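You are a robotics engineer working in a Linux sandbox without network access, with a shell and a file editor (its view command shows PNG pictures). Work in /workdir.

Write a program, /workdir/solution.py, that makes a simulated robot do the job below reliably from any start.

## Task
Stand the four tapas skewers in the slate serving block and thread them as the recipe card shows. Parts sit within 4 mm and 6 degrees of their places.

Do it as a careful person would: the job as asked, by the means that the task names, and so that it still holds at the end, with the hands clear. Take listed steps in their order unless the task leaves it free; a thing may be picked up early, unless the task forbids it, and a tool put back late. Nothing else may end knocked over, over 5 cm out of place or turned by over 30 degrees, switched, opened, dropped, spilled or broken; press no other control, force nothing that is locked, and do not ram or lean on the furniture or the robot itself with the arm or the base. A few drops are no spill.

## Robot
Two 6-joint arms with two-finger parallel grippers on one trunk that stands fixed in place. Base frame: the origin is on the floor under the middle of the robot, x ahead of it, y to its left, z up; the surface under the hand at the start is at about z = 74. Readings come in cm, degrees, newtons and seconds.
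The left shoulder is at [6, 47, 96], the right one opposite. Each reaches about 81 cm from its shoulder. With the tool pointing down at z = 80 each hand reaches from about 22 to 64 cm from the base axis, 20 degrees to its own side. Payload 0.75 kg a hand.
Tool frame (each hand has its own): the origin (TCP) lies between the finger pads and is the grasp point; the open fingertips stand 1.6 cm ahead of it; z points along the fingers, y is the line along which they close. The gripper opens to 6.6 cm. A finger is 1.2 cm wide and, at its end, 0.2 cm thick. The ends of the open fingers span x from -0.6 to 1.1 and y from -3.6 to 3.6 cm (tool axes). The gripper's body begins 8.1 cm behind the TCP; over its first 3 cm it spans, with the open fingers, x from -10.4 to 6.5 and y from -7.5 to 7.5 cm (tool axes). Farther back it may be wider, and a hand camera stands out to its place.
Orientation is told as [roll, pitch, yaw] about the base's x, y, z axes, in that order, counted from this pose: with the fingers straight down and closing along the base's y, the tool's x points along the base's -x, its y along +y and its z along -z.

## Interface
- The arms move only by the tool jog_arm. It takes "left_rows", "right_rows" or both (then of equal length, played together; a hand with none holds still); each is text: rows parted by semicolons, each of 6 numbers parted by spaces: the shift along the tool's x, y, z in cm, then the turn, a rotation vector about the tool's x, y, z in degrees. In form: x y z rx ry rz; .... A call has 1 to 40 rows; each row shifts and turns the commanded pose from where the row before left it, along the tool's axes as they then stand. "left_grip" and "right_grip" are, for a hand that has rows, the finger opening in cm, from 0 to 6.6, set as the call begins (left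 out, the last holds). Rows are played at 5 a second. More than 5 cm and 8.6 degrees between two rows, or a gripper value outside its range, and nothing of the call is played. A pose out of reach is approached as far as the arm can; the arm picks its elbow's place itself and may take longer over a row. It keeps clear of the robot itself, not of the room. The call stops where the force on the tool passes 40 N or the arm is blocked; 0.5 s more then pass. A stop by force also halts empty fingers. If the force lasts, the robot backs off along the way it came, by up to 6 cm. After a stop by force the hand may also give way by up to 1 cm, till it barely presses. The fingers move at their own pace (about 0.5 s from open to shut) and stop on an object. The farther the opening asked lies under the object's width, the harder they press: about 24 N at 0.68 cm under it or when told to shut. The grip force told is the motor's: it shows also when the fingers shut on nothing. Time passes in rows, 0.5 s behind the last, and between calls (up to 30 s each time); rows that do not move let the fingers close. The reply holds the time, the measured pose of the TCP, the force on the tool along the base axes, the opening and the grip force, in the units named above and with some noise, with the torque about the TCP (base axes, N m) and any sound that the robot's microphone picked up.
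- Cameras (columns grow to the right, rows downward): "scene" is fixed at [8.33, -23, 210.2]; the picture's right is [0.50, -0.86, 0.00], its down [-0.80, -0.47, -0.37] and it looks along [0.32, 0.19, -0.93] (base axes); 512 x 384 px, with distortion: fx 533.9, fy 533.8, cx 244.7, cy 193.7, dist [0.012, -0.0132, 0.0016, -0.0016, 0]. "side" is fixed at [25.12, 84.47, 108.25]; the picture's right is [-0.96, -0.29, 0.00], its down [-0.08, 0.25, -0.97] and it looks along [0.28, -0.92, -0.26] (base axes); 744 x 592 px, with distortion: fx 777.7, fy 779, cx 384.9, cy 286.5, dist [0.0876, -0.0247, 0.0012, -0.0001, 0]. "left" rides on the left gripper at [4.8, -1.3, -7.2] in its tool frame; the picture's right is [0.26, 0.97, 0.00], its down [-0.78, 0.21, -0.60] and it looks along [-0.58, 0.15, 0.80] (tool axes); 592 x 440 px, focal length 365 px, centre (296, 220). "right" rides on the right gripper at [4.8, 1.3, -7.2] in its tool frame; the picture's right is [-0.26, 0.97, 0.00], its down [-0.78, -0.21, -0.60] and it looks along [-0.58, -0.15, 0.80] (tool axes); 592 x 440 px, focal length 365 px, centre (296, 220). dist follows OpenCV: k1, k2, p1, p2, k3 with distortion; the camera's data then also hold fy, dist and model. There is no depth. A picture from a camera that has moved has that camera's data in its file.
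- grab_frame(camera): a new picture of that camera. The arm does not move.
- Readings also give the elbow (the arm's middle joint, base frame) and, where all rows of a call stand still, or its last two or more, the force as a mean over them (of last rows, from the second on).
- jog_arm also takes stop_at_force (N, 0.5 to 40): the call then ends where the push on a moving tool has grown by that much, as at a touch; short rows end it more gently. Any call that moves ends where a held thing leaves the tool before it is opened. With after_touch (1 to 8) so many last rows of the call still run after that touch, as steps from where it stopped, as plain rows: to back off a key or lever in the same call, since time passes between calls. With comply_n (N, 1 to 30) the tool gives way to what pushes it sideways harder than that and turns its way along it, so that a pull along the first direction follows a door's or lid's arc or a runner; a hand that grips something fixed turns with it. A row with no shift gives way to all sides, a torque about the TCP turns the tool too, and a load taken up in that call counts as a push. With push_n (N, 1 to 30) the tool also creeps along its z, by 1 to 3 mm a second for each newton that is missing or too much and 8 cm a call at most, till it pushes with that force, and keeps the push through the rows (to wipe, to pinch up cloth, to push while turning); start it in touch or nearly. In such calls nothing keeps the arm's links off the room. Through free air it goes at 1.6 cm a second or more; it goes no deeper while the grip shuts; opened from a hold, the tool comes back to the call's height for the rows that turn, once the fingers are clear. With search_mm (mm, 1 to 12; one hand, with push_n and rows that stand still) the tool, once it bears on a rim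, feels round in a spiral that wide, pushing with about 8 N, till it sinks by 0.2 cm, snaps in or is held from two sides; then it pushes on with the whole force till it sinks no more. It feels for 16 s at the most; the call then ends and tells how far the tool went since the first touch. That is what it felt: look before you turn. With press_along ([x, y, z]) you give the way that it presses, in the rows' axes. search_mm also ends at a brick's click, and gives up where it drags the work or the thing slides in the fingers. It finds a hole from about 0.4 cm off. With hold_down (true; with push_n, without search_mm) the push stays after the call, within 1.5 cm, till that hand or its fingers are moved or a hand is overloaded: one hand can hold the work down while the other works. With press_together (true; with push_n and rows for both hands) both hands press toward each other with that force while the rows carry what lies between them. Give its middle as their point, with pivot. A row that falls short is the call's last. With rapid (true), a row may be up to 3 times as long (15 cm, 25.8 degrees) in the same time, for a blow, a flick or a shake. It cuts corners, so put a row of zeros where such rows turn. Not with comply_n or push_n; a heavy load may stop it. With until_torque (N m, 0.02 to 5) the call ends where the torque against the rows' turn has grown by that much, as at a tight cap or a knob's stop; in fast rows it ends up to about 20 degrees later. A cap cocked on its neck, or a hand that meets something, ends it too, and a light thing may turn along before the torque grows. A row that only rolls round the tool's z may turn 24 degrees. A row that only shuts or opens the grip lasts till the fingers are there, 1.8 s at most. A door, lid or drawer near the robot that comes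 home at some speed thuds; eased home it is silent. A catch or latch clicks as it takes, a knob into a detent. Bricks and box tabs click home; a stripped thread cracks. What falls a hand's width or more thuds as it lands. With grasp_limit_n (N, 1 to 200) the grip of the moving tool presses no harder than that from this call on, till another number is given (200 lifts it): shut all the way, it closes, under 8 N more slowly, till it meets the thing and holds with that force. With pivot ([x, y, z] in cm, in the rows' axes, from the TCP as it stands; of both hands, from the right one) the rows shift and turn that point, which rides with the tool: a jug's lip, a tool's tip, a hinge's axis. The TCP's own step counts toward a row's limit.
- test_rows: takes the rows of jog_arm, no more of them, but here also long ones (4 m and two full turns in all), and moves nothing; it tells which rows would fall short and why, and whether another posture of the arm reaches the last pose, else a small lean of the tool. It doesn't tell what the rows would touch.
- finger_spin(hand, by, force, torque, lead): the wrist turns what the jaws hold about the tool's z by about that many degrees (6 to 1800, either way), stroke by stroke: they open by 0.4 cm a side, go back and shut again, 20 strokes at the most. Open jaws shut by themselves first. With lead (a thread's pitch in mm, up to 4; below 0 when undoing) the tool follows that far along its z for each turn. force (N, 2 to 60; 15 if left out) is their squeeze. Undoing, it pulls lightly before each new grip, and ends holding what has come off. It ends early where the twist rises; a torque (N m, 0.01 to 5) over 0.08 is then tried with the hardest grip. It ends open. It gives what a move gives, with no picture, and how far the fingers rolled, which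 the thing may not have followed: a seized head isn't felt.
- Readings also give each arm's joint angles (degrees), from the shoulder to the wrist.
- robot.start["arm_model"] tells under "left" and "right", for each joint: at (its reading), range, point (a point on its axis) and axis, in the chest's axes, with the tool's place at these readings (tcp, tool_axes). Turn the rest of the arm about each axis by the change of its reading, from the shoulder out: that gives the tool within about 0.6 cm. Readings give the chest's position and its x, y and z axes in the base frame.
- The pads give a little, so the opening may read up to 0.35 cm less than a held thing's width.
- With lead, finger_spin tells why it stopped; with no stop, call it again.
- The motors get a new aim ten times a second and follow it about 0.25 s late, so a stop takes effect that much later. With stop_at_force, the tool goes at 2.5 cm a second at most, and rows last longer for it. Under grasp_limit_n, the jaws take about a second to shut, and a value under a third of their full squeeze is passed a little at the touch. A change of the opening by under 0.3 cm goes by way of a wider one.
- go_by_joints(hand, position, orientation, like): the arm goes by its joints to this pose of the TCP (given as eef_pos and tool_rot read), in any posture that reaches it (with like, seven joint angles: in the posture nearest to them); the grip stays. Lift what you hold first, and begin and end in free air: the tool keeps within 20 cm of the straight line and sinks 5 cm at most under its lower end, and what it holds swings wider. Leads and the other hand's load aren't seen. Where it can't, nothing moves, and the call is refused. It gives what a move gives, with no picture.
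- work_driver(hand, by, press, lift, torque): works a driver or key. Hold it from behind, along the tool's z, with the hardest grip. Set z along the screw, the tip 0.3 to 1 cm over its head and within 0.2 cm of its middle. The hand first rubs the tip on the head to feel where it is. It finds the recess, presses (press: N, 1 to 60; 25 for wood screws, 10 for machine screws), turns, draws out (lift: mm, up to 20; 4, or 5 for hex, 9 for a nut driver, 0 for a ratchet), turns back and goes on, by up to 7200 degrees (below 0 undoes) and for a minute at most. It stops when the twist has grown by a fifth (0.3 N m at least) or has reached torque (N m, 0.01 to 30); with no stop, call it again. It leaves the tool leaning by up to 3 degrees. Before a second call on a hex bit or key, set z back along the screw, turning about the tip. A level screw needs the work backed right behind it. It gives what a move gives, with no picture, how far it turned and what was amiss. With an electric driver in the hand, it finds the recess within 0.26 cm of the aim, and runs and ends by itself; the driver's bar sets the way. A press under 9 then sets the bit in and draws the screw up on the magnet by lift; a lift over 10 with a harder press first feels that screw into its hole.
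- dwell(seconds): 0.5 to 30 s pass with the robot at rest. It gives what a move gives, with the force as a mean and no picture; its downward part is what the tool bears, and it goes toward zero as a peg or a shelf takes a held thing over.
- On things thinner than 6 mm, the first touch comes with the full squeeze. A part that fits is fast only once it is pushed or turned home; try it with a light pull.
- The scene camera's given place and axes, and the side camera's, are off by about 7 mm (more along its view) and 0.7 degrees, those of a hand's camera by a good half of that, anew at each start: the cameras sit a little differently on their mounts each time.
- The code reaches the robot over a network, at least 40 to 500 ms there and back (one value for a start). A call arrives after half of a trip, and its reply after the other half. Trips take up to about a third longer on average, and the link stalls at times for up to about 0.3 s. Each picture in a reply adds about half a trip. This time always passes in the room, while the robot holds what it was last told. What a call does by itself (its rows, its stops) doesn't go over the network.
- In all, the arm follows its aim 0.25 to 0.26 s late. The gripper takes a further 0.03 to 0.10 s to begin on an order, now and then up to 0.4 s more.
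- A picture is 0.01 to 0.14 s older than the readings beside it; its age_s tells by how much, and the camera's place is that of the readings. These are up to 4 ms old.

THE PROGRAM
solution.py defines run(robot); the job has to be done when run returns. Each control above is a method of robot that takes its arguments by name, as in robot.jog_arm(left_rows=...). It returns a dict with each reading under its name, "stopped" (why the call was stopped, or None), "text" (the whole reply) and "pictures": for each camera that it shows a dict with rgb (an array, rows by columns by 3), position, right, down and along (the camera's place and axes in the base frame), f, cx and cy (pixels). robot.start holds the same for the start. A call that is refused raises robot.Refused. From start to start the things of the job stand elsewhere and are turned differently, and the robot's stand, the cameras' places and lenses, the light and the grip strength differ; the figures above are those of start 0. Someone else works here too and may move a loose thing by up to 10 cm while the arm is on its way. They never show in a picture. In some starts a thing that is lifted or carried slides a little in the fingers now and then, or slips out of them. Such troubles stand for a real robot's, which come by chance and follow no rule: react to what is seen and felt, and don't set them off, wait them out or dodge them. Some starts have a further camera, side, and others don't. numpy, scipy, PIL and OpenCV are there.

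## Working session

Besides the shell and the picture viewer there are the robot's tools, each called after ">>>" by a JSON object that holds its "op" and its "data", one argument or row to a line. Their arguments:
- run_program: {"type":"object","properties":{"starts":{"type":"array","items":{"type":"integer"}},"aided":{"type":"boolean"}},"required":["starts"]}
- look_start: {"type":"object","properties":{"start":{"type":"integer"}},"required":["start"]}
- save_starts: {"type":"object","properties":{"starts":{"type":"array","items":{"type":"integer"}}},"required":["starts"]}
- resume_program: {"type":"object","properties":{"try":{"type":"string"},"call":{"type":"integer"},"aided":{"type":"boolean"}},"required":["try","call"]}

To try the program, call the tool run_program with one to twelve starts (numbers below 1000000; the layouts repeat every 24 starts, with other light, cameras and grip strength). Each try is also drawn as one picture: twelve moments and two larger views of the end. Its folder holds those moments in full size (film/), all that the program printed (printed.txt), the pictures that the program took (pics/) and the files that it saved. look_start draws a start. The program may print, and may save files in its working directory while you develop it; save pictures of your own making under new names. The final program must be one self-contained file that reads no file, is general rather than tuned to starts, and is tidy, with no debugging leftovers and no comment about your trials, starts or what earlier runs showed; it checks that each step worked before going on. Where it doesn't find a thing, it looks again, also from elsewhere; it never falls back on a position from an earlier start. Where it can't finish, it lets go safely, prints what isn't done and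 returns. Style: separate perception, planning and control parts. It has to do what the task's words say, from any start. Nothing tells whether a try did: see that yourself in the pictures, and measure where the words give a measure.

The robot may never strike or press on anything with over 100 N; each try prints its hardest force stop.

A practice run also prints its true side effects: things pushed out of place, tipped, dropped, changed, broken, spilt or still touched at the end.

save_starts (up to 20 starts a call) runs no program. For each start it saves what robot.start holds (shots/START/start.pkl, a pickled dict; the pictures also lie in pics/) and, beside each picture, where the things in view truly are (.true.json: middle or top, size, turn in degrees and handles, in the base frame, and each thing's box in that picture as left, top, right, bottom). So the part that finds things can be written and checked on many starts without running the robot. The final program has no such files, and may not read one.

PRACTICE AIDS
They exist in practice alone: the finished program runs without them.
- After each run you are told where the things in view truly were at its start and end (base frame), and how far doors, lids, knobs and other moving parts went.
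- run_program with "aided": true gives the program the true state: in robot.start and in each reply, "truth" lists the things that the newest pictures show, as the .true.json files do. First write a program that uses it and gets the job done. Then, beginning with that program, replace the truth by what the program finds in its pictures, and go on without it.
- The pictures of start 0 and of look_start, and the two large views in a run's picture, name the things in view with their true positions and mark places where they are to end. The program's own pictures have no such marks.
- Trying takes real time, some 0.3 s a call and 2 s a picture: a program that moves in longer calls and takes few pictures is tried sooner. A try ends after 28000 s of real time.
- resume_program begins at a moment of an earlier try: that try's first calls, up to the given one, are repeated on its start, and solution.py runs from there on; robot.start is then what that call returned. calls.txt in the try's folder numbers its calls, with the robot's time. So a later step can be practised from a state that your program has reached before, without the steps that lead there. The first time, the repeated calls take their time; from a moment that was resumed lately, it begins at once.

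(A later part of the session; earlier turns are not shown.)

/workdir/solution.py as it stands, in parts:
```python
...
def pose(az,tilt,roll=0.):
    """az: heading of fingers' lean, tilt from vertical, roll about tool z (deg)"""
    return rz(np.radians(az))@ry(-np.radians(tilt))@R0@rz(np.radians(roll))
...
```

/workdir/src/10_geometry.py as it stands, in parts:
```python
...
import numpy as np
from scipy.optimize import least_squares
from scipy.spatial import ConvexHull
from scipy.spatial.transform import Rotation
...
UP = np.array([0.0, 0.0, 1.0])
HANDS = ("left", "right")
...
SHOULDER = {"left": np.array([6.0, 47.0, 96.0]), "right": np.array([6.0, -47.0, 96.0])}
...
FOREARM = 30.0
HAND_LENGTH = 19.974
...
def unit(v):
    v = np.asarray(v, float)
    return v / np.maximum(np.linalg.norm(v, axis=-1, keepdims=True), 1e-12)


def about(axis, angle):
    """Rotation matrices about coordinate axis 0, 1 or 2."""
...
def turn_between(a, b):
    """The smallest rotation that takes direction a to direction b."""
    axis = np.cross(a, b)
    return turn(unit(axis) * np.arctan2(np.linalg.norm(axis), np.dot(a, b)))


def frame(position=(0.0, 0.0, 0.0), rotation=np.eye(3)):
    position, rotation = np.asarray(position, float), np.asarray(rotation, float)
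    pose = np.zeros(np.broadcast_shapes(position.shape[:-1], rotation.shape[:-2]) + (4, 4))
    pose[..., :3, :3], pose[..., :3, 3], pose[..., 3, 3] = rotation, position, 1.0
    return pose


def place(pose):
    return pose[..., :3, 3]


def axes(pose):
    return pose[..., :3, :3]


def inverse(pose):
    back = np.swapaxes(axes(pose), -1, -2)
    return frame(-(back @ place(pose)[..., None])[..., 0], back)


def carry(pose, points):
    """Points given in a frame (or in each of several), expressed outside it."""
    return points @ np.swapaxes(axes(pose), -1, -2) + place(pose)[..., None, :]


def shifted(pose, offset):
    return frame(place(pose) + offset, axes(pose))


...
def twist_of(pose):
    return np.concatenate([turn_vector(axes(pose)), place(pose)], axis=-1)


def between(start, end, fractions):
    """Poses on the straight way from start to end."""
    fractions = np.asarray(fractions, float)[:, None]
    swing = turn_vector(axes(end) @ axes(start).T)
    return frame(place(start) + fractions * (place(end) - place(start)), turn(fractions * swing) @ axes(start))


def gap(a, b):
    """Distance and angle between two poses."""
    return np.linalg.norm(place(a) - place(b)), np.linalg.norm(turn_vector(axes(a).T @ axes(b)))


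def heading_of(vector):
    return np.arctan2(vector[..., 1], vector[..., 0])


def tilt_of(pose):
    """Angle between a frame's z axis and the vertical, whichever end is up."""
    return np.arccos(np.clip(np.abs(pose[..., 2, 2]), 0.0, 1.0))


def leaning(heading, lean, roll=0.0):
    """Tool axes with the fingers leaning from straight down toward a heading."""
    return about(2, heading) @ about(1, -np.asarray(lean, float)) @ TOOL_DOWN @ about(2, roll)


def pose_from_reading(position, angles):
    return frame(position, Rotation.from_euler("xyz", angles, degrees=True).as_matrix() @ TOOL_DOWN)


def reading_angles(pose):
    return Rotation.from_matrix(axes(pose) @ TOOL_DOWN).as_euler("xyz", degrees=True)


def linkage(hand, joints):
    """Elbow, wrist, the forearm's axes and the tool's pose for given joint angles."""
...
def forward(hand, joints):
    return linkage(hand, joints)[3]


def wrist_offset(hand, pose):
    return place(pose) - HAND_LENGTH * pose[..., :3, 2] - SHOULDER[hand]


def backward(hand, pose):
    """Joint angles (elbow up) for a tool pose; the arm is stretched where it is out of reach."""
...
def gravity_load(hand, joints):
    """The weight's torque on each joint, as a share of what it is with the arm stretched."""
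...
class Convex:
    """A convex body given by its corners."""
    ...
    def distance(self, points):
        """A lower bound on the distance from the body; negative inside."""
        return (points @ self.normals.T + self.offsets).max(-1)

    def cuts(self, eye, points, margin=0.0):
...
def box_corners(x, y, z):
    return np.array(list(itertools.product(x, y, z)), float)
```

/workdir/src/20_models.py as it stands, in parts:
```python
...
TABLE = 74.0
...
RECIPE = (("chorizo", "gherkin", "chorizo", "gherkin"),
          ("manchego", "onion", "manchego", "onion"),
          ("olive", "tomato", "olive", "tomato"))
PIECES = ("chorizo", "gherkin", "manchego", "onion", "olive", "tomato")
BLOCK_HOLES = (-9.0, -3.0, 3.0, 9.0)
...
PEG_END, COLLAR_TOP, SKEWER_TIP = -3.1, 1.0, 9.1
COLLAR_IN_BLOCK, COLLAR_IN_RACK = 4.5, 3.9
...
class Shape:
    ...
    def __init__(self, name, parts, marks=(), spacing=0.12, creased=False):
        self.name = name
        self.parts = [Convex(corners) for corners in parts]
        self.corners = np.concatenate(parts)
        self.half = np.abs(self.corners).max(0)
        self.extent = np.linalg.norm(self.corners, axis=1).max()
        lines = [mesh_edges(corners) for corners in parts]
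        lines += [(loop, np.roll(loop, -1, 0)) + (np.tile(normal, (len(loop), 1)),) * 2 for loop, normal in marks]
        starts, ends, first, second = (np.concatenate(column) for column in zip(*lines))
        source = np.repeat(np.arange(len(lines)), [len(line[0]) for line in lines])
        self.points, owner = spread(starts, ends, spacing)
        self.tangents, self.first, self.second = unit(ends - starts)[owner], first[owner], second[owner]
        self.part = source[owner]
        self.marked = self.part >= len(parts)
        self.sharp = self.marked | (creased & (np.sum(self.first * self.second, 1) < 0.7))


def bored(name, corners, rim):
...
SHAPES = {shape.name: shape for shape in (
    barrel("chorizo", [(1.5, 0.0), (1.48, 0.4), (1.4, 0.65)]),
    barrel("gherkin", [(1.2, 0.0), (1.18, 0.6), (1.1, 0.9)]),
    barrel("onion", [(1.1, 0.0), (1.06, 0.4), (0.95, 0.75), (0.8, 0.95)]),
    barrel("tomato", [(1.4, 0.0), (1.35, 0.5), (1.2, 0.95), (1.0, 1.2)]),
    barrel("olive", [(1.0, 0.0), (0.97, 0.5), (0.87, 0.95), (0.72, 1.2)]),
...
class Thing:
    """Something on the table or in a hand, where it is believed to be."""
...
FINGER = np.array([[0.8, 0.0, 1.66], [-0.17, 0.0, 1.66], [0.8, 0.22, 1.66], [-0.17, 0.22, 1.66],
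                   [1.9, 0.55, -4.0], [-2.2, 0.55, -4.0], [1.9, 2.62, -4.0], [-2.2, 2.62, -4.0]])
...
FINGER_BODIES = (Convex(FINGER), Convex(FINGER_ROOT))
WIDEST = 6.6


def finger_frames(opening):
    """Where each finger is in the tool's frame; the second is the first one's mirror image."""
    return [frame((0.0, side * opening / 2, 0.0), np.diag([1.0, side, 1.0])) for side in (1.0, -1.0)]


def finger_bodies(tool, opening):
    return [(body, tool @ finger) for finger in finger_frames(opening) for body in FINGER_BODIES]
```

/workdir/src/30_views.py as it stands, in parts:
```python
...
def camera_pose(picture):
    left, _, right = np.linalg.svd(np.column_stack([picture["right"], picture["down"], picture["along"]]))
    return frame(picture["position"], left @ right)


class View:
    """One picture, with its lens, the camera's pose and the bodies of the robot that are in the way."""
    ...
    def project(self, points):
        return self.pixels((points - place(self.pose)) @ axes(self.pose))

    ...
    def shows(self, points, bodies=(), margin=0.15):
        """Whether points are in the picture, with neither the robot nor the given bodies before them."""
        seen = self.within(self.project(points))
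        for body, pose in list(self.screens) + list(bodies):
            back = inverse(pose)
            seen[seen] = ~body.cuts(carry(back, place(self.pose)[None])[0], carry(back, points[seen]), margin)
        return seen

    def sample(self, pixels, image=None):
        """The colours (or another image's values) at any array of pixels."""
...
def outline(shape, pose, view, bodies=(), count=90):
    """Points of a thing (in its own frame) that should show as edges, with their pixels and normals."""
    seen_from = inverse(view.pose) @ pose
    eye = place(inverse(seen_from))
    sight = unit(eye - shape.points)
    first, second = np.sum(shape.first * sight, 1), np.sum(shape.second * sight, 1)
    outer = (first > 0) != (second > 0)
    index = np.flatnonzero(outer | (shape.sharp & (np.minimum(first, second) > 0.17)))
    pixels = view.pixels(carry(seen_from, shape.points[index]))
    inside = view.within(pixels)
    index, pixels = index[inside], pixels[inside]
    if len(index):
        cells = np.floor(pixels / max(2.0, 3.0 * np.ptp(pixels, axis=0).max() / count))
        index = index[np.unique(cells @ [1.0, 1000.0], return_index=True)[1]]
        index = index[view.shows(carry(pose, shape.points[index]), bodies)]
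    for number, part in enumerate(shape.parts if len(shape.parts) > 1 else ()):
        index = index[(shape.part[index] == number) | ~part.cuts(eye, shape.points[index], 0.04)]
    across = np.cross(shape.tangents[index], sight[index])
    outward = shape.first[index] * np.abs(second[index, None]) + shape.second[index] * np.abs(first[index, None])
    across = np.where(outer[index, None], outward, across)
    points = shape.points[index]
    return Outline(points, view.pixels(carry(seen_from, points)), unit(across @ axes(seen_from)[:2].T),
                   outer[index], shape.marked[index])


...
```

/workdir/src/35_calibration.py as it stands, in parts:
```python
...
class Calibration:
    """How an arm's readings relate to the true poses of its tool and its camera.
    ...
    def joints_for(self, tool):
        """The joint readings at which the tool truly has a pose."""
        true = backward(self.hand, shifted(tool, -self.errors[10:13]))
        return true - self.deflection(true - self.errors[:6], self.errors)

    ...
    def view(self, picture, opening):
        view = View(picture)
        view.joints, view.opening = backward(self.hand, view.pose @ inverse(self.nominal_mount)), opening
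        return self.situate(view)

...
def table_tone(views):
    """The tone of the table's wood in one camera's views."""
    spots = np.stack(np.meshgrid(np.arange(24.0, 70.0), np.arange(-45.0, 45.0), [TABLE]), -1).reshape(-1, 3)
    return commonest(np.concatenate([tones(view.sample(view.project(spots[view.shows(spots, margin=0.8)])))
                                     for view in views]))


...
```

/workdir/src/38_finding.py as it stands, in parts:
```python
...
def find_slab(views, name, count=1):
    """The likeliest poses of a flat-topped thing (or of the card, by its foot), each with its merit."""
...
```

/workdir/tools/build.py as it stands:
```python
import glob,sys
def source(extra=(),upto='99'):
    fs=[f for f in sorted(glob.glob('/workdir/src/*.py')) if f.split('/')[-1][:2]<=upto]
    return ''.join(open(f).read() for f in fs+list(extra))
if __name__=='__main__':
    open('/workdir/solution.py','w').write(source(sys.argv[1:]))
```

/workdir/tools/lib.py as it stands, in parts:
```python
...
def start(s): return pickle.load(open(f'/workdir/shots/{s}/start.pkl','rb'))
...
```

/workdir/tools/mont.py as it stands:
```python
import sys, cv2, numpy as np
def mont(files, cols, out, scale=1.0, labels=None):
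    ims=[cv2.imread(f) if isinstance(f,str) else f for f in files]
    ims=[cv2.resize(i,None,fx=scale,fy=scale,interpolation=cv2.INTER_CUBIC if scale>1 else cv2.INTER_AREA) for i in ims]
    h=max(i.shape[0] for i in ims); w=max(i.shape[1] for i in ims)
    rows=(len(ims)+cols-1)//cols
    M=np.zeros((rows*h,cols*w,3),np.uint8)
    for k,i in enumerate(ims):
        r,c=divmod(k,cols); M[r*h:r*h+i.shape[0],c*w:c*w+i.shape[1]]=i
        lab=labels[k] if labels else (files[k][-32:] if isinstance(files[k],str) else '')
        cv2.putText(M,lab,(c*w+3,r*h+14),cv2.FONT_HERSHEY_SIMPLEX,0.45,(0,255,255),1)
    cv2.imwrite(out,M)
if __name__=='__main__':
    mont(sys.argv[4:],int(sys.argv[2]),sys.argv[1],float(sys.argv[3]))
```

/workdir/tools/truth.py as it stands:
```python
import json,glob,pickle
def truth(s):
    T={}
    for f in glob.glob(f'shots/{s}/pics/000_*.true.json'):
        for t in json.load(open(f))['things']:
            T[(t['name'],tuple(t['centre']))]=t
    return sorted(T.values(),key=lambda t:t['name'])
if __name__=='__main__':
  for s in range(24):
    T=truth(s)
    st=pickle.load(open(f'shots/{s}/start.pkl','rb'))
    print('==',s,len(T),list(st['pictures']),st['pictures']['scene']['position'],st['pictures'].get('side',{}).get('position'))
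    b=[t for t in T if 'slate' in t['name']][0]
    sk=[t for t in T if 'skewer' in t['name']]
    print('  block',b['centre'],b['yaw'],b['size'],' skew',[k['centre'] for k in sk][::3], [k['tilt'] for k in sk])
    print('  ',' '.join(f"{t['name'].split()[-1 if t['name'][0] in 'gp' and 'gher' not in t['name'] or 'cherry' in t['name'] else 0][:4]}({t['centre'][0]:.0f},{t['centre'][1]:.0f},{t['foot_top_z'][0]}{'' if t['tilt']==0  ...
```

```bash
cd /workdir && python3 -c "
import sys; sys.path.insert(0,'tools')
from lib import *
st=start(10)
for j in st['arm_model']['right']['joints'] if 'joints' in st['arm_model']['right'] else st['arm_model']['right'].items(): print(j)
for d in (55,58,59,59.5,60,60.3):
  for wz in (-8,0,10):
    T=frame(SHOULDER['right']+[np.sqrt(d*d-wz*wz),0,wz],leaning(0,np.radians(50))); T=T@frame((0,0,HAND_LENGTH)); print(d,wz,np.degrees(backward('right',T))[[1,2,4]],end='  ')
  print()
"
python3 - <<'EOF'
import sys; sys.path.insert(0,'/workdir/tools')
from lib import *
ims=[]
for s in (0,3,12,16):
    st=start(s); v=View(st['pictures']['side']); im=v.rgb[...,::-1].copy()
    for z,c in ((74,(0,255,0)),(80,(0,255,255)),(84,(0,0,255))):
        P=np.array([[18,y,z] for y in np.arange(-70,70,2.)]); 
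        for u in v.project(P): cv2.circle(im,tuple(u.astype(int)),1,c,-1)
    ims.append(im[150:,300:])
mont(ims,4,'/workdir/view/a.png')
EOF
```

```text
('at', [40.29, 6.18, 0.0, 90.34, -0.01, 84.35, 40.08])
('range', [[-175.0, 175.0], [-104.0, 70.0], [0.0, 0.0], [2.0, 178.0], [-175.0, 175.0], [-105.0, 126.0], [-175.0, 175.0]])
('point', [[6.0, -47.0, -4.8], [6.0, -47.0, 0.0], [6.0, -47.0, 0.0], [12.98, -41.08, 29.19], [28.14, -28.24, 26.92], [35.71, -21.81, 25.78], [35.59, -21.91, 15.31]])
('axis', [[0.0, 0.0, 1.0], [-0.6466, 0.7628, 0.0], [0.0, 0.0, 0.0], [-0.6466, 0.7628, 0.0], [0.7579, 0.6425, -0.1135], [-0.6466, 0.7628, -0.0001], [-0.0114, -0.0098, -0.9999]])
('slides', [False, False, False, False, False, False, False])
('tcp', [35.49, -22.01, 5.81])
('tool_axes', [[-0.9999, -0.0028, 0.0107], [-0.0029, 0.9999, -0.0098], [-0.0106, -0.0098, -0.9999]])
55 -8 [ 62.6  -29.18   6.58]  55 0 [ 54.23 -29.18  14.95]  55 10 [ 43.76 -29.18  25.42]  
58 -8 [ 70.07 -45.17  15.11]  58 0 [ 62.14 -45.17  23.03]  58 10 [ 52.21 -45.17  32.96]  
59 -8 [ 73.56 -52.5   18.94]  59 0 [ 65.77 -52.5   26.73]  59 10 [ 56.01 -52.5   36.49]  
59.5 -8 [ 75.74 -57.05  21.3 ]  59.5 0 [ 68.02 -57.05  29.03]  59.5 10 [ 58.34 -57.05  38.71]  
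60 -8 [ 78.54 -62.83  24.29]  60 0 [ 70.88 -62.83  31.95]  60 10 [ 61.28 -62.83  41.55]  
60.3 -8 [ 80.89 -67.65  26.76]  60.3 0 [ 73.26 -67.65  34.38]  60.3 10 [ 63.72 -67.65  43.93]  
```

View /workdir/view/a.png

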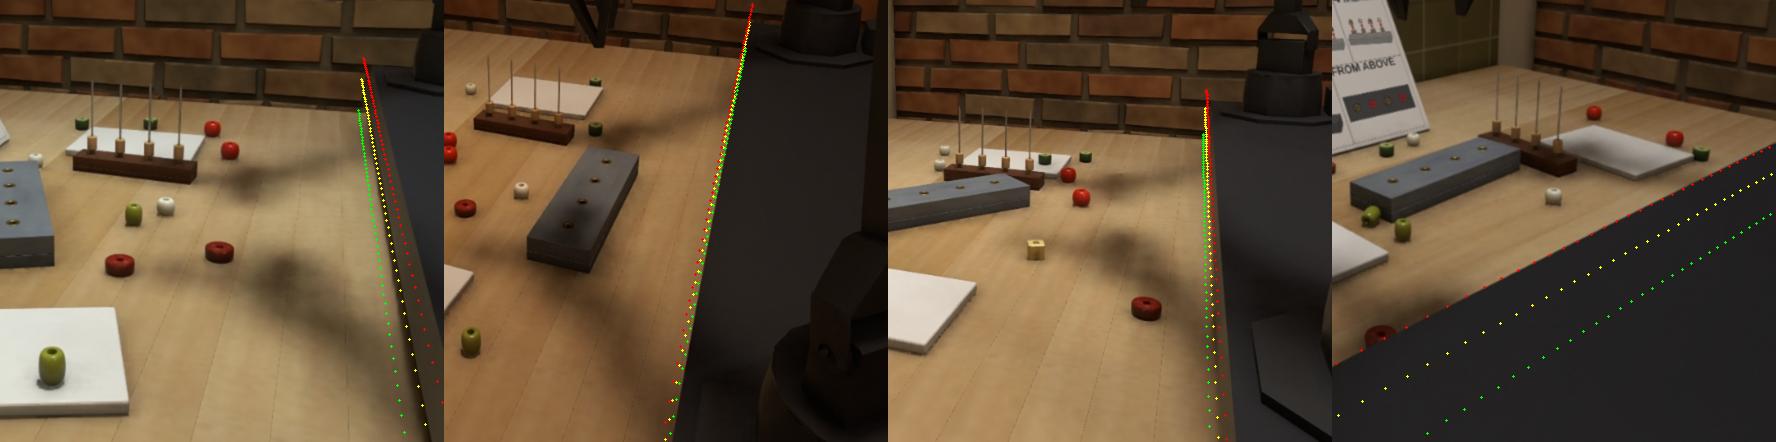

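```bash
cd /workdir
python3 - <<'EOF'
import re
p='/workdir/src/10_geometry.py'; s=open(p).read()
s=s.replace("""        return (points @ self.normals.T + self.offsets).max(-1)
""","""        heights = self.normals @ points.reshape(-1, 3).T + self.offsets[:, None]
        return heights.max(0).reshape(points.shape[:-1])
""")
open(p,'w').write(s)
p='/workdir/src/20_models.py'; s=open(p).read()
s=s.replace("""        self.sharp = self.marked | (creased & (np.sum(self.first * self.second, 1) < 0.7))
""","""        self.sharp = self.marked | (creased & (np.sum(self.first * self.second, 1) < 0.7))
        self.skin = self.points[np.unique(np.round(self.points / 0.7), axis=0, return_index=True)[1]]
""")
s=s.replace("""WIDEST = 6.6
""","""# The fingers' rail, the hand camera, the bracket opposite it and the wrist.
PALM = (Convex(box_corners((-3.7, 3.7), (-7.7, 7.7), (-10.7, -7.5))),
        Convex(box_corners((3.0, 6.7), (-3.0, 3.0), (-10.7, -7.2))),
        Convex(np.concatenate([box_corners((-10.5, -3.0), (-2.8, 2.8), (-13.5, -9.3)),
                               box_corners((-12.2,), (-2.8, 2.8), (-13.5, -11.0))])),
        Convex(box_corners((-4.5, 4.5), (-5.0, 5.0), (-23.0, -10.0))))
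LIMB = Convex(box_corners((-4.0, 34.0), (-5.0, 5.0), (-5.0, 5.0)))
PEDESTAL = Convex(box_corners((-30.0, 18.5), (-80.0, 80.0), (0.0, 84.0)))
WIDEST = 6.6
""")
s+='''

def arm_bodies(hand, joints, opening):
    elbow, _, fore, tool = linkage(hand, joints)
    upper = frame(SHOULDER[hand], turn_between(fore[:, 0], unit(elbow - SHOULDER[hand])) @ fore)
    return [(LIMB, upper), (LIMB, frame(elbow, fore))] + [(body, tool) for body in PALM] + finger_bodies(tool, opening)
'''
open(p,'w').write(s)
EOF
cat > src/40_room.py <<'EOF'


# =============================================================================
# Planning: reach, clearance and routes
# =============================================================================

LOWEST_JOINTS = np.radians([-130.0, -55.0, -70.0, -130.0, 10.0, -168.0])
HIGHEST_JOINTS = np.radians([130.0, 69.6, 78.0, 130.0, 122.0, 168.0])
LONGEST_SPAN = 60.0
AMPLE = 2.5
PALM_POINTS = np.concatenate([body.corners for body in PALM])


def excess(value, scale):
    return (np.maximum(value, 0.0) / scale) ** 2


def strain(calibration, tools):
    """A cost for each tool pose that grows toward the limits of the arm, and is infinite beyond them."""
    joints, span = calibration.joints_for(tools), calibration.span(tools)
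    _, shoulder, _, forearm, pitch, roll = np.moveaxis(np.degrees(joints), -1, 0)
    cost = (excess(span - 56.0, 3.0) + excess(shoulder - 63.0, 4.0) + excess(32.0 - pitch, 12.0)
            + excess(pitch - 108.0, 10.0) + (forearm / 70.0) ** 2 + (roll / 170.0) ** 2)
    within = np.all((joints > LOWEST_JOINTS) & (joints < HIGHEST_JOINTS), -1) & (span < LONGEST_SPAN)
    return np.where(within, cost, np.inf)


def hand_distance(points, opening):
    """The distance of points, given in the tool's frame, from the hand."""
    folded = points.copy()
    folded[:, 1] = np.abs(folded[:, 1]) - opening / 2
    return np.min([body.distance(folded) for body in FINGER_BODIES] + [body.distance(points) - 0.2 for body in PALM], 0)


class Room:
    """What a hand has to keep clear of."""

    def __init__(self, things):
        self.skin = np.concatenate([carry(thing.pose, thing.shape.skin) for thing in things])
        self.slabs = [(thing.shape.parts[0], inverse(thing.pose)) for thing in things
                      if thing.name in ("block", "rack", "board", "card")] + [(PEDESTAL, np.eye(4))]

    def above_slabs(self, points):
        return np.min([points[..., 2] - TABLE] + [body.distance(carry(back, points.reshape(-1, 3))).reshape(
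            points.shape[:-1]) for body, back in self.slabs], 0)

    def clearance(self, hand, tools, opening, load=None):
        """The gap, up to an ample one, that each tool pose leaves; the load is a thing posed in the tool's frame."""
        fingers = np.concatenate([carry(finger, FINGER) for finger in finger_frames(opening)])
        tips = np.where(fingers[:, 2] > 0.0, 4.0, 1.0)
        gaps = np.minimum((self.above_slabs(carry(tools, fingers)) * tips).min(1),
                          self.above_slabs(carry(tools, PALM_POINTS)).min(1) - 0.2)
        for first in range(0, len(tools), 100):
            batch = slice(first, first + 100)
            gaps[batch] = np.minimum(gaps[batch], self.skin_gaps(hand, tools[batch], opening))
        if load is not None:
            beads = carry(tools @ load.pose, load.shape.beads[:, :3])
            near = self.tree.query(beads, distance_upper_bound=6.0)[0]
            gaps = np.minimum(gaps, (np.minimum(near, self.above_slabs(beads)) - load.shape.beads[:, 3]).min(1))
        return np.minimum(gaps, AMPLE)

    def skin_gaps(self, hand, tools, opening):
        gaps = np.full(len(tools), AMPLE)
        wrists = place(tools) - HAND_LENGTH * tools[:, :3, 2]
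        middles = 0.5 * (wrists + place(tools))
        skin = self.skin[np.all((self.skin > middles.min(0) - 16.0) & (self.skin < middles.max(0) + 16.0), 1)]
        which, point = np.nonzero(np.sum(skin * skin, 1) - 2 * middles @ skin.T < 16.0**2 - np.sum(middles**2, 1)[:, None])
        local = np.einsum("ni,nij->nj", skin[point] - place(tools)[which], axes(tools)[which])
        near = (local[:, 2] < 1.7 + AMPLE) & ((local[:, 2] < -7.0 + AMPLE) | (np.abs(local[:, 0]) < 2.7 + AMPLE))
        np.minimum.at(gaps, which[near], hand_distance(local[near], opening))
        tall = self.skin[self.skin[:, 2] > TABLE + 8.0][::3]
        if len(tall):
            forearms = linkage(hand, backward(hand, tools))[0] - wrists
            offsets = tall - wrists[:, None]
            along = np.clip(np.einsum("mni,mi->mn", offsets, forearms) / FOREARM**2, 0.0, 1.0)
            gaps = np.minimum(gaps, np.linalg.norm(offsets - along[..., None] * forearms[:, None], axis=2).min(1) - 4.5)
        return gaps


def raised(hand, tool, height):
    """A tool pose lifted to a height, and drawn toward the shoulder as far as that takes."""
    tool = shifted(tool, max(0.0, height - place(tool)[2]) * UP)
    wrist = wrist_offset(hand, tool)
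    beyond = np.linalg.norm(wrist[:2]) - np.sqrt((LONGEST_SPAN - 1.5) ** 2 - wrist[2] ** 2)
    return shifted(tool, -max(0.0, beyond) * unit(wrist * [1.0, 1.0, 0.0]))


def straight(calibration, start, end, step):
    """Joint readings along the straight way between two tool poses, about a step apart."""
    distance, angle = gap(start, end)
    count = int(np.ceil(max(distance, 30.0 * angle, 1e-3) / step))
    return calibration.joints_for(between(start, end, np.arange(1, count + 1) / count))


def swing(calibration, start, end, step):
    """Joint readings that change evenly between two tool poses."""
    first, last = calibration.joints_for(start), calibration.joints_for(end)
    count = int(np.ceil(max(gap(start, end)[0], 30.0 * np.abs(last - first).max(), 1e-3) / step))
    return np.linspace(first, last, count + 1)[1:]


def route(calibration, room, start, goal, opening, load=None):
    """Joint readings on a way to a goal that passes over whatever lies between; None if there is none."""
    hand, best = calibration.hand, (np.inf, None)
    for height in (0.0, 83.0, 88.0, 93.0, 97.0, 102.0, 108.0):
        over = [raised(hand, tool, height) if place(tool)[2] < height else tool for tool in (start, goal)]
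        joints = np.concatenate([straight(calibration, start, over[0], 1.0), swing(calibration, *over, 1.0),
                                 straight(calibration, over[1], goal, 1.0)])
        tools = calibration.tool(joints)
        gaps = room.clearance(hand, tools, opening, load)
        gone = np.linalg.norm(place(tools)[:, None] - [place(start), place(goal)], axis=2)
        lack = np.max(np.minimum(AMPLE - 0.3, np.min(0.8 * gaps[[0, -1]] + 0.1 * gone, 1)) - gaps)
        if np.all((joints > LOWEST_JOINTS - 0.05) & (joints < HIGHEST_JOINTS + 0.05)) and lack < best[0]:
            best = (lack, joints if gaps.min() >= min(0.0, gaps[0] - 0.1) else None)
        if best[0] <= 0.0:
            break
    return best[1]
EOF
cat > src/45_grasps.py <<'EOF'


# =============================================================================
# Planning: grasps, and moves of one thing from where it is to where it belongs
# =============================================================================

BACK_OFF = 7.0
PAD_MIDDLE, FINGERTIP = 0.3, 1.66
TIGHTEST = 0.1

# A place for a thing: its pose there, how far above that the straight way in begins, how far above it
# the thing may be let go, and whether its turn about the vertical matters.
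Berth = namedtuple("Berth", "pose entry highest_release squared room")
Pick = namedtuple("Pick", "cost tool grip opening")
Placing = namedtuple("Placing", "cost pose drop")
Move = namedtuple("Move", "cost hand pick berth")


def backed(tools, distance):
    return tools @ frame((0.0, 0.0, -distance))


def width_between_fingers(shape, grip):
    """How wide a thing, posed in the tool's frame, is where the fingers close on it."""
    return np.ptp(carry(grip, shape.parts[0].corners)[..., 1], axis=-1)


def crowding(gaps):
    return np.where(gaps > TIGHTEST, 2.0 * excess(1.3 - gaps, 1.0), np.inf)


def hold_tools(thing, headings, leans):
    """Tool poses that have a thing between the fingertips, which stay above its underside."""
    half = thing.shape.parts[0].corners.max(0)
    ahead = (min(half[0], half[2]) - 0.2 - 0.5 * np.abs(np.sin(leans))) / np.cos(leans)
    grasp = np.stack([np.full(len(leans), PAD_MIDDLE), np.zeros(len(leans)), FINGERTIP - np.clip(ahead, 0.35, 0.8)], -1)
    return frame(place(thing.pose), leaning(headings, leans)) @ frame(-grasp)


def picks(calibration, room, thing):
    """The best way to pick a thing up for each way that it can sit in the hand."""
    leans = np.radians(np.arange(-55.0, 56.0, 5.0))
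    askew, own = np.zeros(36), np.radians(np.arange(0.0, 360.0, 10.0))
    if thing.name == "manchego" or tilt_of(thing.pose) > np.radians(15):
        askew = np.tile(np.radians([0.0, -8.0, 8.0, -16.0, 16.0, -25.0, 25.0]), 4)
        own = heading_of(thing.pose[:3, 2 if tilt_of(thing.pose) > np.radians(15) else 0])
        own = own + np.repeat(np.arange(4) * np.pi / 2, 7)
    askew, own, leans = np.tile(askew, len(leans)), np.tile(own, len(leans)), np.repeat(leans, len(own))
    tools = hold_tools(thing, own + askew, leans)
    grips = inverse(hold_tools(thing, own, leans)) @ thing.pose
    opening = 1.7 + 2 * thing.shape.parts[0].corners.max()
    cost = (strain(calibration, tools) + (leans / 0.7) ** 2 + (askew / 0.2) ** 2
            + 0.2 * strain(calibration, backed(tools, BACK_OFF)) + 0.2 * strain(calibration, shifted(tools, 3.0 * UP)))
    worst = np.zeros(len(cost))
    for distance in (0.0, BACK_OFF / 3, 2 * BACK_OFF / 3, BACK_OFF):
        left = np.isfinite(cost + worst)
        if left.any():
            worst[left] = np.maximum(worst[left], crowding(room.clearance(
                calibration.hand, backed(tools[left], distance), opening)))
    cost, best = cost + worst, {}
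    for index in np.argsort(cost)[:np.isfinite(cost).sum()]:
        best.setdefault(tuple(np.round(grips[index, :3, 2] * 15.0) + 0.0), index)
    return [Pick(cost[index], tools[index], grips[index], opening) for index in best.values()]


def placings(calibration, name, grips, berth):
    """The best way to bring a thing into a berth, or None, for each way that it sits in the hand."""
    hand, turns = calibration.hand, np.radians(np.arange(0.0, 360.0, 90.0 if berth.squared else 10.0))
    poses = frame(place(berth.pose), about(2, turns) @ axes(berth.pose))
    if name != "skewer" and tilt_of(berth.pose) < 0.1:
        poses = np.concatenate([poses, poses @ frame(rotation=about(0, np.pi))])
    owner, poses = np.repeat(np.arange(len(grips)), len(poses)), np.tile(poses, (len(grips), 1, 1))
    tools = poses @ inverse(np.array(grips))[owner]
    sensible = (tools[:, 2, 2] < -np.cos(np.radians(68))) & (np.abs(tools[:, 2, 1]) < 0.35)
    owner, poses, tools = owner[sensible], poses[sensible], tools[sensible]
    opening = 0.9 + 2 * SHAPES[name].parts[0].corners.max()
    worst, cost, drops = np.zeros(len(tools)), np.full(len(tools), np.inf), np.zeros(len(tools))
    for height in np.linspace(berth.entry, 0.0, int(berth.entry / 1.1) + 2):
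        here = np.where(np.isfinite(worst), strain(calibration, shifted(tools, height * UP)), np.inf)
        left = np.isfinite(here)
        if left.any():
            here[left] += crowding(berth.room.clearance(hand, shifted(tools[left], height * UP), opening))
        worst = np.maximum(worst, here)
        if height <= berth.highest_release:
            better = worst + 1.2 * height + 1.5 * (height > 0.0) < cost
            cost[better], drops[better] = (worst + 1.2 * height + 1.5 * (height > 0.0))[better], height
    cost += (np.arccos(np.minimum(-tools[:, 2, 2], 1.0)) / 0.7) ** 2
    best = [None] * len(grips)
    for index in np.argsort(cost)[:np.isfinite(cost).sum()]:
        if best[owner[index]] is None:
            retreat = backed(shifted(tools[index], drops[index] * UP), 0.0) @ frame(np.outer([-2.0, -4.5, -BACK_OFF], UP))
            if np.isfinite(strain(calibration, retreat) + crowding(berth.room.clearance(hand, retreat, opening))).all():
                best[owner[index]] = Placing(cost[index], poses[index], drops[index])
    return best


def direct_moves(calibrations, name, options, berth):
    """For each hand that can take a thing straight into a berth, the best move; options are its picks by hand."""
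    moves = []
    for hand, choices in options.items():
        if choices and np.linalg.norm((place(berth.pose) - SHOULDER[hand])[:2]) < LONGEST_SPAN + HAND_LENGTH:
            ways = placings(calibrations[hand], name, [pick.grip for pick in choices], berth)
            paired = [Move(pick.cost + way.cost, hand, pick, berth) for pick, way in zip(choices, ways) if way]
            moves += [min(paired, key=cost_of)] if paired else []
    return moves


def cost_of(option):
    return option.cost
EOF
python3 - <<'EOF'
p='/workdir/src/45_grasps.py'; s=open(p).read()
s=s.replace("retreat = backed(shifted(tools[index], drops[index] * UP), 0.0) @ frame(np.outer([-2.0, -4.5, -BACK_OFF], UP))","retreat = backed(shifted(tools[index], drops[index] * UP), np.array([2.0, 4.5, BACK_OFF]))")
s=s.replace("    return tools @ frame((0.0, 0.0, -distance))","    return tools @ frame(np.multiply.outer(distance, -UP))")
open(p,'w').write(s)
p='/workdir/src/40_room.py'; s=open(p).read()
s=s.replace("""        self.slabs = [""","""        self.tree = KDTree(self.skin)
        self.slabs = [""")
open(p,'w').write(s)
p='/workdir/src/10_geometry.py'; s=open(p).read()
s=s.replace("from scipy.optimize import least_squares\n","").replace("import ConvexHull","import ConvexHull, KDTree")
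open(p,'w').write(s)
p='/workdir/src/20_models.py'; s=open(p).read()
s=s.replace("""return_index=True)[1]]
""","""return_index=True)[1]]
        self.beads = np.array([[0.0, 0.0, 0.0, self.extent]] if len(parts) == 1 else
                              [[0.0, 0.0, height, 0.7] for height in np.arange(PEG_END + 0.5, SKEWER_TIP)])
""")
open(p,'w').write(s)
EOF
cat > src/50_arm.py <<'EOF'


# =============================================================================
# Control: one arm
# =============================================================================

class Setback(Exception):
    """A step did not go as planned; the things have to be looked at again."""


class Arm:
    """Moves an arm to true tool poses, leading each joint by what it sags and what its friction holds back."""

    SAG = np.radians([0.0, 1.5, 0.75, 0.0, 0.1, 0.0])
    FRICTION = np.radians([0.2, 0.2, 0.5, 0.15, 0.3, 0.22])
    LOADED_FRICTION = np.radians([0.0, 0.85, 0.05, 0.0, 0.0, 0.0])
    SLACK = np.radians(0.04)

    def __init__(self, robot, hand):
        self.robot, self.hand = robot, hand
        self.read(robot.start)
        mount = inverse(forward(hand, self.joints)) @ camera_pose(robot.start["pictures"][hand])
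        self.calibration = Calibration(hand, mount)
        self.sense = np.zeros(6)
        self.surplus = np.zeros((2, 6))
        self.command = self.joints - self.lag(self.joints, self.sense)

    def read(self, reply):
        self.joints = backward(self.hand, pose_from_reading(reply[self.hand + "_eef_pos"], reply[self.hand + "_tool_rot"]))
        self.opening = min(reply[self.hand + "_grip_width"], WIDEST)
        self.squeeze = reply[self.hand + "_grip_force"]

    @property
    def tool(self):
        return self.calibration.tool(self.joints)

    def lag(self, joints, sense):
        """By how much joints rest beyond their commands, after moving in a sense from -1 to 1."""
        load = gravity_load(self.hand, joints)
        learnt = 0.5 * ((1 - sense) * self.surplus[0] + (1 + sense) * self.surplus[1])
        return self.SAG * load - (self.FRICTION + self.LOADED_FRICTION * np.abs(load)) * sense + learnt

    def jump(self, tool):
        """Goes to a pose in free air by the robot's own way, which also ties the command to a known pose."""
        joints = self.calibration.joints_for(tool)
        asked = forward(self.hand, joints)
        self.sense, self.command = np.sign(joints - self.joints), joints
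        self.read(self.robot.go_by_joints(hand=self.hand, position=place(asked).tolist(),
                                          orientation=reading_angles(asked).tolist()))

    def rows_to(self, commands):
        """The rows of jog_arm that lead through joint commands, none of them too long."""
        rows = []
        for command in commands:
            distance, angle = gap(forward(self.hand, self.command), forward(self.hand, command))
            count = int(max(distance / 4.6, angle / np.radians(7.8))) + 1
            poses = forward(self.hand, np.linspace(self.command, command, count + 1))
            steps = twist_of(inverse(poses[:-1]) @ poses[1:])
            rows += [[*step[3:], *np.degrees(step[:3])] for step in steps]
            self.command = command
        return rows

    def play(self, rows, **options):
        for first in range(0, len(rows), 40):
            text = "; ".join(" ".join(f"{value:.5f}" for value in row) for row in rows[first:first + 40])
            reply = self.robot.jog_arm(**{self.hand + "_rows": text}, **options)
            self.read(reply)
            if reply["stopped"]:
                self.command = self.joints - self.lag(self.joints, self.sense)
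                raise Setback(f"the {self.hand} arm was stopped: {reply['stopped']}")

    def follow(self, path, rest=1, free=True, **options):
        """Passes through joint readings, one a row. In free air, what is left over at the end is learnt."""
        commands, before = [], self.joints
        for joints in path:
            self.sense = np.clip(self.sense + (joints - before) / self.SLACK, -1.0, 1.0)
            commands.append(joints - self.lag(joints, self.sense))
            before = joints
        self.play(self.rows_to(commands) + [[0.0] * 6] * rest, **options)
        left_over = self.joints - path[-1]
        if np.abs(left_over).max() > np.radians(5.0):
            self.command = self.joints - self.lag(self.joints, self.sense)
            raise Setback(f"the {self.hand} arm fell short of its way")
        if free:
            share = np.array([1 - self.sense, 1 + self.sense]) / (1 + self.sense**2)
            self.surplus = np.clip(self.surplus + share * left_over, -0.015, 0.015)

    def travel(self, path, **options):
        """Follows a finely spaced route at travelling speed, starting and ending gently."""
        count = len(path)
        rows = int(count / 3.0) + 3
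        progress = np.cumsum(np.minimum(np.minimum(np.arange(1, rows + 1), np.arange(rows, 0, -1)), 3.0))
        self.follow(path[np.maximum(np.round(progress / progress[-1] * count).astype(int) - 1, 0)], **options)

    def glide(self, tool, step=1.0, **options):
        self.follow(straight(self.calibration, self.tool, tool, step), **options)

    def align(self, tool, tolerance=0.06, tries=4):
        """Corrects the pose until the fingertips are within a tolerance of where they should be."""
        for _ in range(tries):
            distance, angle = gap(backed(self.tool, -1.0), backed(tool, -1.0))
            if distance < tolerance and angle < np.radians(0.6):
                break
            self.glide(tool, 0.5, rest=2)

    def set_fingers(self, opening, rest=4, **options):
        self.play([[0.0] * 6] * rest, **{self.hand + "_grip": float(np.clip(opening, 0.0, WIDEST))}, **options)

    def look(self):
        return self.calibration.view(self.robot.grab_frame(camera=self.hand)["pictures"][self.hand], self.opening)
EOF
cat > src/42_looks.py <<'EOF'


# =============================================================================
# Planning: where to look from
# =============================================================================

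def lookouts(calibration, room, random):
    """Random tool poses high over the table from which the hand's camera looks down."""
    side = np.sign(SHOULDER[calibration.hand][1])
    joints = np.radians(random.uniform([-25, -25, -55, -45, 45, -160], [70, 55, 45, 45, 115, 160], (9000, 6)))
    tools = calibration.tool(joints * [-side, 1, 1, 1, 1, 1])
    x, y, z = place(tools).T
    tools = tools[(x > 24.0) & (side * y > -14.0) & (side * y < 62.0) & (z > 94.0) & (z < 108.0)
                  & ((tools @ calibration.mount())[:, 2, 2] < -0.62) & (tools[:, 2, 2] < -0.6)]
    tools = tools[np.isfinite(strain(calibration, tools))]
    return tools[room.clearance(calibration.hand, shifted(tools, -2.0 * UP), WIDEST) >= AMPLE]


def prospects(calibration, sample, tools, points):
    """For each tool pose and point, how well the camera would see it: 0 if not at all, else its pixels to the cm."""
    local = carry(inverse(tools @ calibration.mount()), points)
    pixels = sample.pixels(local)
    across = np.stack(np.meshgrid(*(np.arange(0.0, size, 8.0) for size in sample.size)), -1)
    rays = np.concatenate([(across - sample.centre) / sample.focal, np.ones(across.shape[:2] + (1,))], -1)
    open_view = sample.shows(carry(sample.pose, 30.0 * rays.reshape(-1, 3)), margin=0.6).reshape(rays.shape[:2])
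    column, row = np.moveaxis(np.clip(pixels // 8, 0, np.array(open_view.shape[::-1]) - 1).astype(int), -1, 0)
    return (sample.within(pixels, 15.0) & open_view[row, column]) * sample.focal[0] / np.linalg.norm(local, axis=-1)


def in_order(calibration, tools, start):
    """Tool poses ordered so that each is near the one before."""
    joints, left, ordered = calibration.joints_for(np.array(tools)), list(range(len(tools))), []
    while left:
        ordered.append(min(left, key=lambda index: np.abs((joints[index] - start) * [2, 2, 2, 1, 1, 1]).max()))
        start = joints[ordered[-1]]
        left.remove(ordered[-1])
    return [tools[index] for index in ordered]


def calibration_poses(calibration, sample, room, block, random, count=8):
    """Tool poses that show the block from postures as unlike each other as can be."""
    tools = lookouts(calibration, room, random)
    seen = prospects(calibration, sample, tools, carry(block.pose, block.shape.skin[::6]))
    merit = np.mean(np.minimum(seen, 11.0), 1)
    tools = tools[merit >= min(0.8 * merit.max(), np.sort(merit)[-5 * count])]
    joints = calibration.joints_for(tools) * [2.0, 2.0, 1.5, 1.5, 1.5, 0.8]
    chosen = [int(np.argmin(np.linalg.norm(joints - joints.mean(0), axis=1)))]
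    while len(chosen) < count:
        chosen.append(int(np.linalg.norm(joints[:, None] - joints[chosen], axis=2).min(1).argmax()))
    return list(tools[chosen])


def covering_poses(calibration, sample, room, points, wanted, random, most):
    """Tool poses that show points steeply and from near, each as often as is still wanted (which is counted down)."""
    tools = lookouts(calibration, room, random)
    eyes = place(tools @ calibration.mount())
    steep = unit(eyes[:, None] - points)[..., 2]
    worth = np.clip((prospects(calibration, sample, tools, points) - 6.0) / 4.0, 0.0, 1.0) * np.clip(steep / 0.25 - 2, 0.0, 1.0)
    chosen = []
    while len(chosen) < most:
        gains = np.minimum(worth, wanted).sum(1)
        if gains.max() < max(0.3, 0.012 * len(points)):
            break
        chosen.append(tools[gains.argmax()])
        wanted -= np.minimum(worth[gains.argmax()], wanted)
        worth[np.linalg.norm(eyes - eyes[gains.argmax()], axis=1) < 7.0] = 0.0
    return chosen
EOF
cat > dev/record.py <<'EOF'


# ---- development only
import pickle, time
class Recorder:
    def __init__(s, robot):
        s.robot = robot; s.Refused = robot.Refused; s.start = robot.start; s.calls = []; s.notes = []; s.truth = robot.start.get('truth')
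        s.calls.append(('start', {}, s.clean(robot.start)))
    def clean(s, r):
        d = {k: v for k, v in r.items() if k != 'pictures'}
        d['pictures'] = {c: {a: b for a, b in p.items() if a != 'rgb'} for c, p in r.get('pictures', {}).items()}
        return d
    def __getattr__(s, name):
        def call(**kw):
            try: r = getattr(s.robot, name)(**kw)
            except s.Refused as e:
                s.calls.append((name, kw, str(e))); raise
            s.calls.append((name, kw, s.clean(r))); s.last = r
            if r.get('truth'): s.truth = r['truth']
            if len(s.calls) % 50 == 0: s.save()
            return r
        return call
    def note(s, *a):
        with open('notes.txt', 'a') as f: print(len(s.calls) - 1, *a, file=f)
    def save(s): pickle.dump(s.calls, open('calls.pkl', 'wb'))
np.set_printoptions(precision=2, suppress=True, linewidth=220)
SHORT={'slate serving block':'block','tapas skewer':'skewer','chorizo slice':'chorizo','manchego cube':'manchego','green olive':'olive','gherkin chunk':'gherkin','pearl onion':'onion','cherry tomato':'tomato'}
def truethings(T):
    out=[]
    for t in T:
        if t['name'] not in SHORT: continue
        n=SHORT[t['name']]; c=np.array(t['centre'],float)
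        if n=='block': c[2]-=1.7
        if n=='skewer': c[2]-=3.0
        th=Thing(n,frame(c,about(2,np.radians(t['yaw'])))); th.tilt=t['tilt']; out.append(th)
    return out
EOF
cat > tools/t_plan.py <<'EOF'
from lib import *
def layout(s):
    st=start(s); T=truethings(truth(s)); v=View(st['pictures']['scene']); v.wood=table_tone([v])
    b=[x for x in T if x.name=='block'][0]; sk=[x for x in T if x.name=='skewer']; d=place(sk[-1].pose)-place(sk[0].pose)
    c=np.mean([place(x.pose) for x in sk],0); c[2]=74
    F=[b,Thing('rack',frame(c,about(2,heading_of(d)))),Thing('card',find_slab([v],'card')[0][0])]+[Thing('board',p) for p,m in find_slab([v],'board',2) if m>.7]
    cal={h:Calibration(h,inverse(pose_from_reading(st[h+'_eef_pos'],st[h+'_tool_rot']))@camera_pose(st['pictures'][h])) for h in HANDS}
    return cal,F,sk,[x for x in T if x.name in PIECES]
if __name__=='__main__':
  for s in map(int,sys.argv[1:]):
    cal,F,sk,P=layout(s); b=F[0]; t0=time.time(); out=f'{s}: '
    room=Room(F+sk+P)
    for k in sk: out+=' sk'+'/'.join('%.0f'%min([p.cost for p in picks(cal[h],room,k)]+[99]) for h in HANDS)
    S=[Thing('skewer',b.pose@frame((x,0,COLLAR_IN_BLOCK))) for x in BLOCK_HOLES]; room=Room(F+S+P); t1=time.time()
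    for p in P:
        c=min([q.cost for h in HANDS for q in picks(cal[h],room,p)]+[99])
        if c>4: out+=' %s(%.0f,%.0f)=%.0f'%(p.name[:4],*place(p.pose)[:2],c)
    t2=time.time()
    for name,z in (('chorizo',6.15),('manchego',7.8)):
      out+=' | '+name[:4]
      for x in BLOCK_HOLES:
        th=Thing(name,frame((40,0,75))); le=np.radians(np.arange(-55,56,5.)); grips=list(inverse(hold_tools(th,0*le,le))@th.pose)
        be=Berth(b.pose@frame((x,0,z)),13.6-z+2,13.6-z-.8,name=='manchego',room)
        w=[(w.cost,h,w.drop,l) for h in HANDS for w,l in zip(placings(cal[h],name,grips,be),le) if w]
        out+=' %.0f%s%.0f,%.0f'%(min(w)[:3]+(np.degrees(min(w)[3]),)) if w else ' NONE'
    print(out,'  t %.1f %.1f %.1f'%(t1-t0,t2-t1,time.time()-t2),flush=True)
EOF
export OMP_NUM_THREADS=1 OPENBLAS_NUM_THREADS=1; (python3 tools/t_plan.py $(seq 0 11) > /tmp/a.txt 2>&1 & python3 tools/t_plan.py $(seq 12 23) > /tmp/b.txt 2>&1; wait); cat /tmp/a.txt /tmp/b.txt
```

```text
0:  sk5/1 sk99/3 sk99/3 sk99/2 | chor 2right0,45 2right0,45 2left0,35 0left0,15 | manc 2right0,45 2right0,50 3left0,-25 0left0,20   t 0.2 0.6 0.4
1:  sk99/1 sk99/2 sk99/2 sk99/2 | chor 0right0,10 2right0,30 6right2,30 10right4,50 | manc 0right0,10 1right0,15 4right0,30 11right5,50   t 0.2 0.6 0.4
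2:  sk1/2 sk2/4 sk5/3 sk99/2 manc(74,38)=99 | chor 8left1,40 3left0,40 1left0,25 0left0,5 | manc 10left4,45 4left0,30 1left0,15 0left0,10   t 0.2 0.5 0.7
3:  sk3/2 sk11/3 sk99/2 sk99/2 | chor 0left0,5 0left0,-5 0left0,-5 0right0,5 | manc 0left0,0 0left0,0 0left0,0 0right0,0   t 0.2 0.6 1.5
4:  sk2/1 sk99/3 sk99/3 sk99/2 chor(72,24)=5 gher(42,-37)=99 | chor 0left0,15 1left0,20 2left0,35 0right0,25 | manc 0left0,15 1left0,25 2left0,40 1right0,30   t 0.2 0.6 0.6
5:  sk6/2 sk99/2 sk99/2 sk99/3 manc(62,-2)=99 | chor 0right0,20 2right0,35 1left0,20 0left0,10 | manc 1right0,25 2right0,40 1left0,25 0left0,10   t 0.2 0.7 0.8
6:  sk6/2 sk99/2 sk99/2 sk99/2 toma(58,0)=4 chor(64,8)=5 | chor 0left0,5 0right0,-5 0right0,10 1right0,20 | manc 0right0,0 0right0,0 0right0,10 1right0,25   t 0.2 0.4 1.3
7:  sk99/2 sk99/2 sk99/2 sk99/3 chor(60,-1)=7 manc(55,9)=4 | chor 0left0,10 1left0,20 0right0,0 0right0,5 | manc 0left0,15 1left0,20 0right0,5 0right0,0   t 0.2 0.4 0.9
8:  sk99/1 sk99/2 sk99/2 sk99/2 oliv(63,15)=99 manc(68,15)=5 | chor 0right0,-5 0right0,-5 0right0,-5 0right0,5 | manc 0right0,0 0right0,0 0right0,0 0right0,0   t 0.2 0.5 1.4
9:  sk99/2 sk99/3 sk99/4 sk99/99 | chor 0left0,5 0left0,5 1left0,20 2left0,35 | manc 0left0,0 0left0,10 1left0,25 3left0,45   t 0.1 0.7 0.8
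10:  sk99/2 sk99/2 sk99/2 sk99/2 chor(64,-6)=7 manc(68,9)=9 | chor 0left0,20 0left0,15 0left0,15 0right0,5 | manc 0left0,20 0left0,20 0right0,5 0right0,0   t 0.3 0.6 1.2
11:  sk99/1 sk99/1 sk99/2 sk99/2 chor(63,8)=4 oliv(62,-5)=5 | chor 0left0,25 1right0,15 0right0,0 0right0,5 | manc 1right0,30 0right0,15 0right0,5 0right0,0   t 0.2 0.6 0.8
12:  sk99/2 sk99/2 sk99/2 sk99/2 | chor 1left0,35 1left0,35 1left0,35 0right0,15 | manc 1left0,40 1left0,35 1left0,35 0right0,15   t 0.3 0.6 0.5
13:  sk3/1 sk99/3 sk99/3 sk99/2 chor(50,29)=99 onio(60,3)=99 | chor 0left0,15 1left0,20 1right0,25 0right0,10 | manc 0left0,15 1left0,25 1right0,-20 0right0,10   t 0.3 0.7 0.8
14:  sk99/2 sk99/2 sk99/2 sk99/2 manc(67,-13)=5 manc(59,3)=4 | chor 0right0,5 0right0,-5 0right0,-5 0right0,-5 | manc 0right0,0 0right0,0 0right0,0 0right0,0   t 0.2 0.5 1.0
15:  sk10/1 sk99/3 sk99/4 sk99/99 | chor 0left0,10 3left0,-35 6left2,30 11right3,55 | manc 0left0,10 1left0,20 5left1,35 11right2,-55   t 0.1 0.5 0.4
16:  sk99/1 sk99/2 sk99/2 sk99/2 chor(66,-10)=7 manc(62,-1)=99 | chor 0right0,10 0right0,0 0right0,-5 0right0,5 | manc 0right0,15 0right0,5 0right0,0 0right0,0   t 0.2 0.4 0.7
17:  sk4/2 sk99/3 sk99/3 sk99/2 | chor 0right0,20 0right0,10 0left0,-5 0left0,5 | manc 0right0,20 0left0,10 0left0,0 0left0,0   t 0.2 0.5 1.1
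18:  sk99/1 sk99/2 sk99/2 sk99/2 chor(72,19)=8 chor(65,8)=6 | chor 0right0,-5 0right0,-5 0right0,-5 0right0,5 | manc 0right0,0 0right0,0 0right0,0 0right0,0   t 0.2 0.6 1.1
19:  sk2/1 sk6/2 sk99/2 sk99/2 onio(59,2)=99 | chor 0left0,10 1left0,20 1right0,35 0right0,20 | manc 0left0,10 1left0,25 2left0,40 1right0,25   t 0.3 0.9 0.8
20:  sk99/1 sk99/2 sk99/2 sk99/1 chor(65,10)=4 | chor 0right0,5 1left0,15 1left0,25 1left0,35 | manc 0right0,5 0left0,20 1left0,30 2left0,40   t 0.2 0.6 0.8
21:  sk99/1 sk99/2 sk99/2 sk99/2 | chor 0left0,5 0left0,-5 0right0,5 0right0,10 | manc 0right0,0 0right0,5 0right0,10 0right0,15   t 0.2 0.5 1.1
22:  sk1/1 sk3/2 sk6/3 sk99/5 | chor 0left0,5 0left0,-5 0left0,-5 1left0,15 | manc 0left0,0 0left0,0 0left0,0 0left0,10   t 0.2 0.6 1.2
23:  sk5/2 sk99/3 sk99/2 sk99/2 | chor 0left0,5 1left0,15 1left0,25 0right0,25 | manc 0left0,5 0left0,15 1left0,35 1right0,30   t 0.2 0.7 0.7
```

>>> {"op": "save_starts", "data": {
  "starts": [34,58]
}}

```text
shots/34: start.pkl, pics/000_scene.true.json, pics/000_right.true.json, pics/000_left.true.json, pics/000_side.true.json
shots/58: start.pkl, pics/000_scene.true.json, pics/000_right.true.json, pics/000_left.true.json, pics/000_side.true.json
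```

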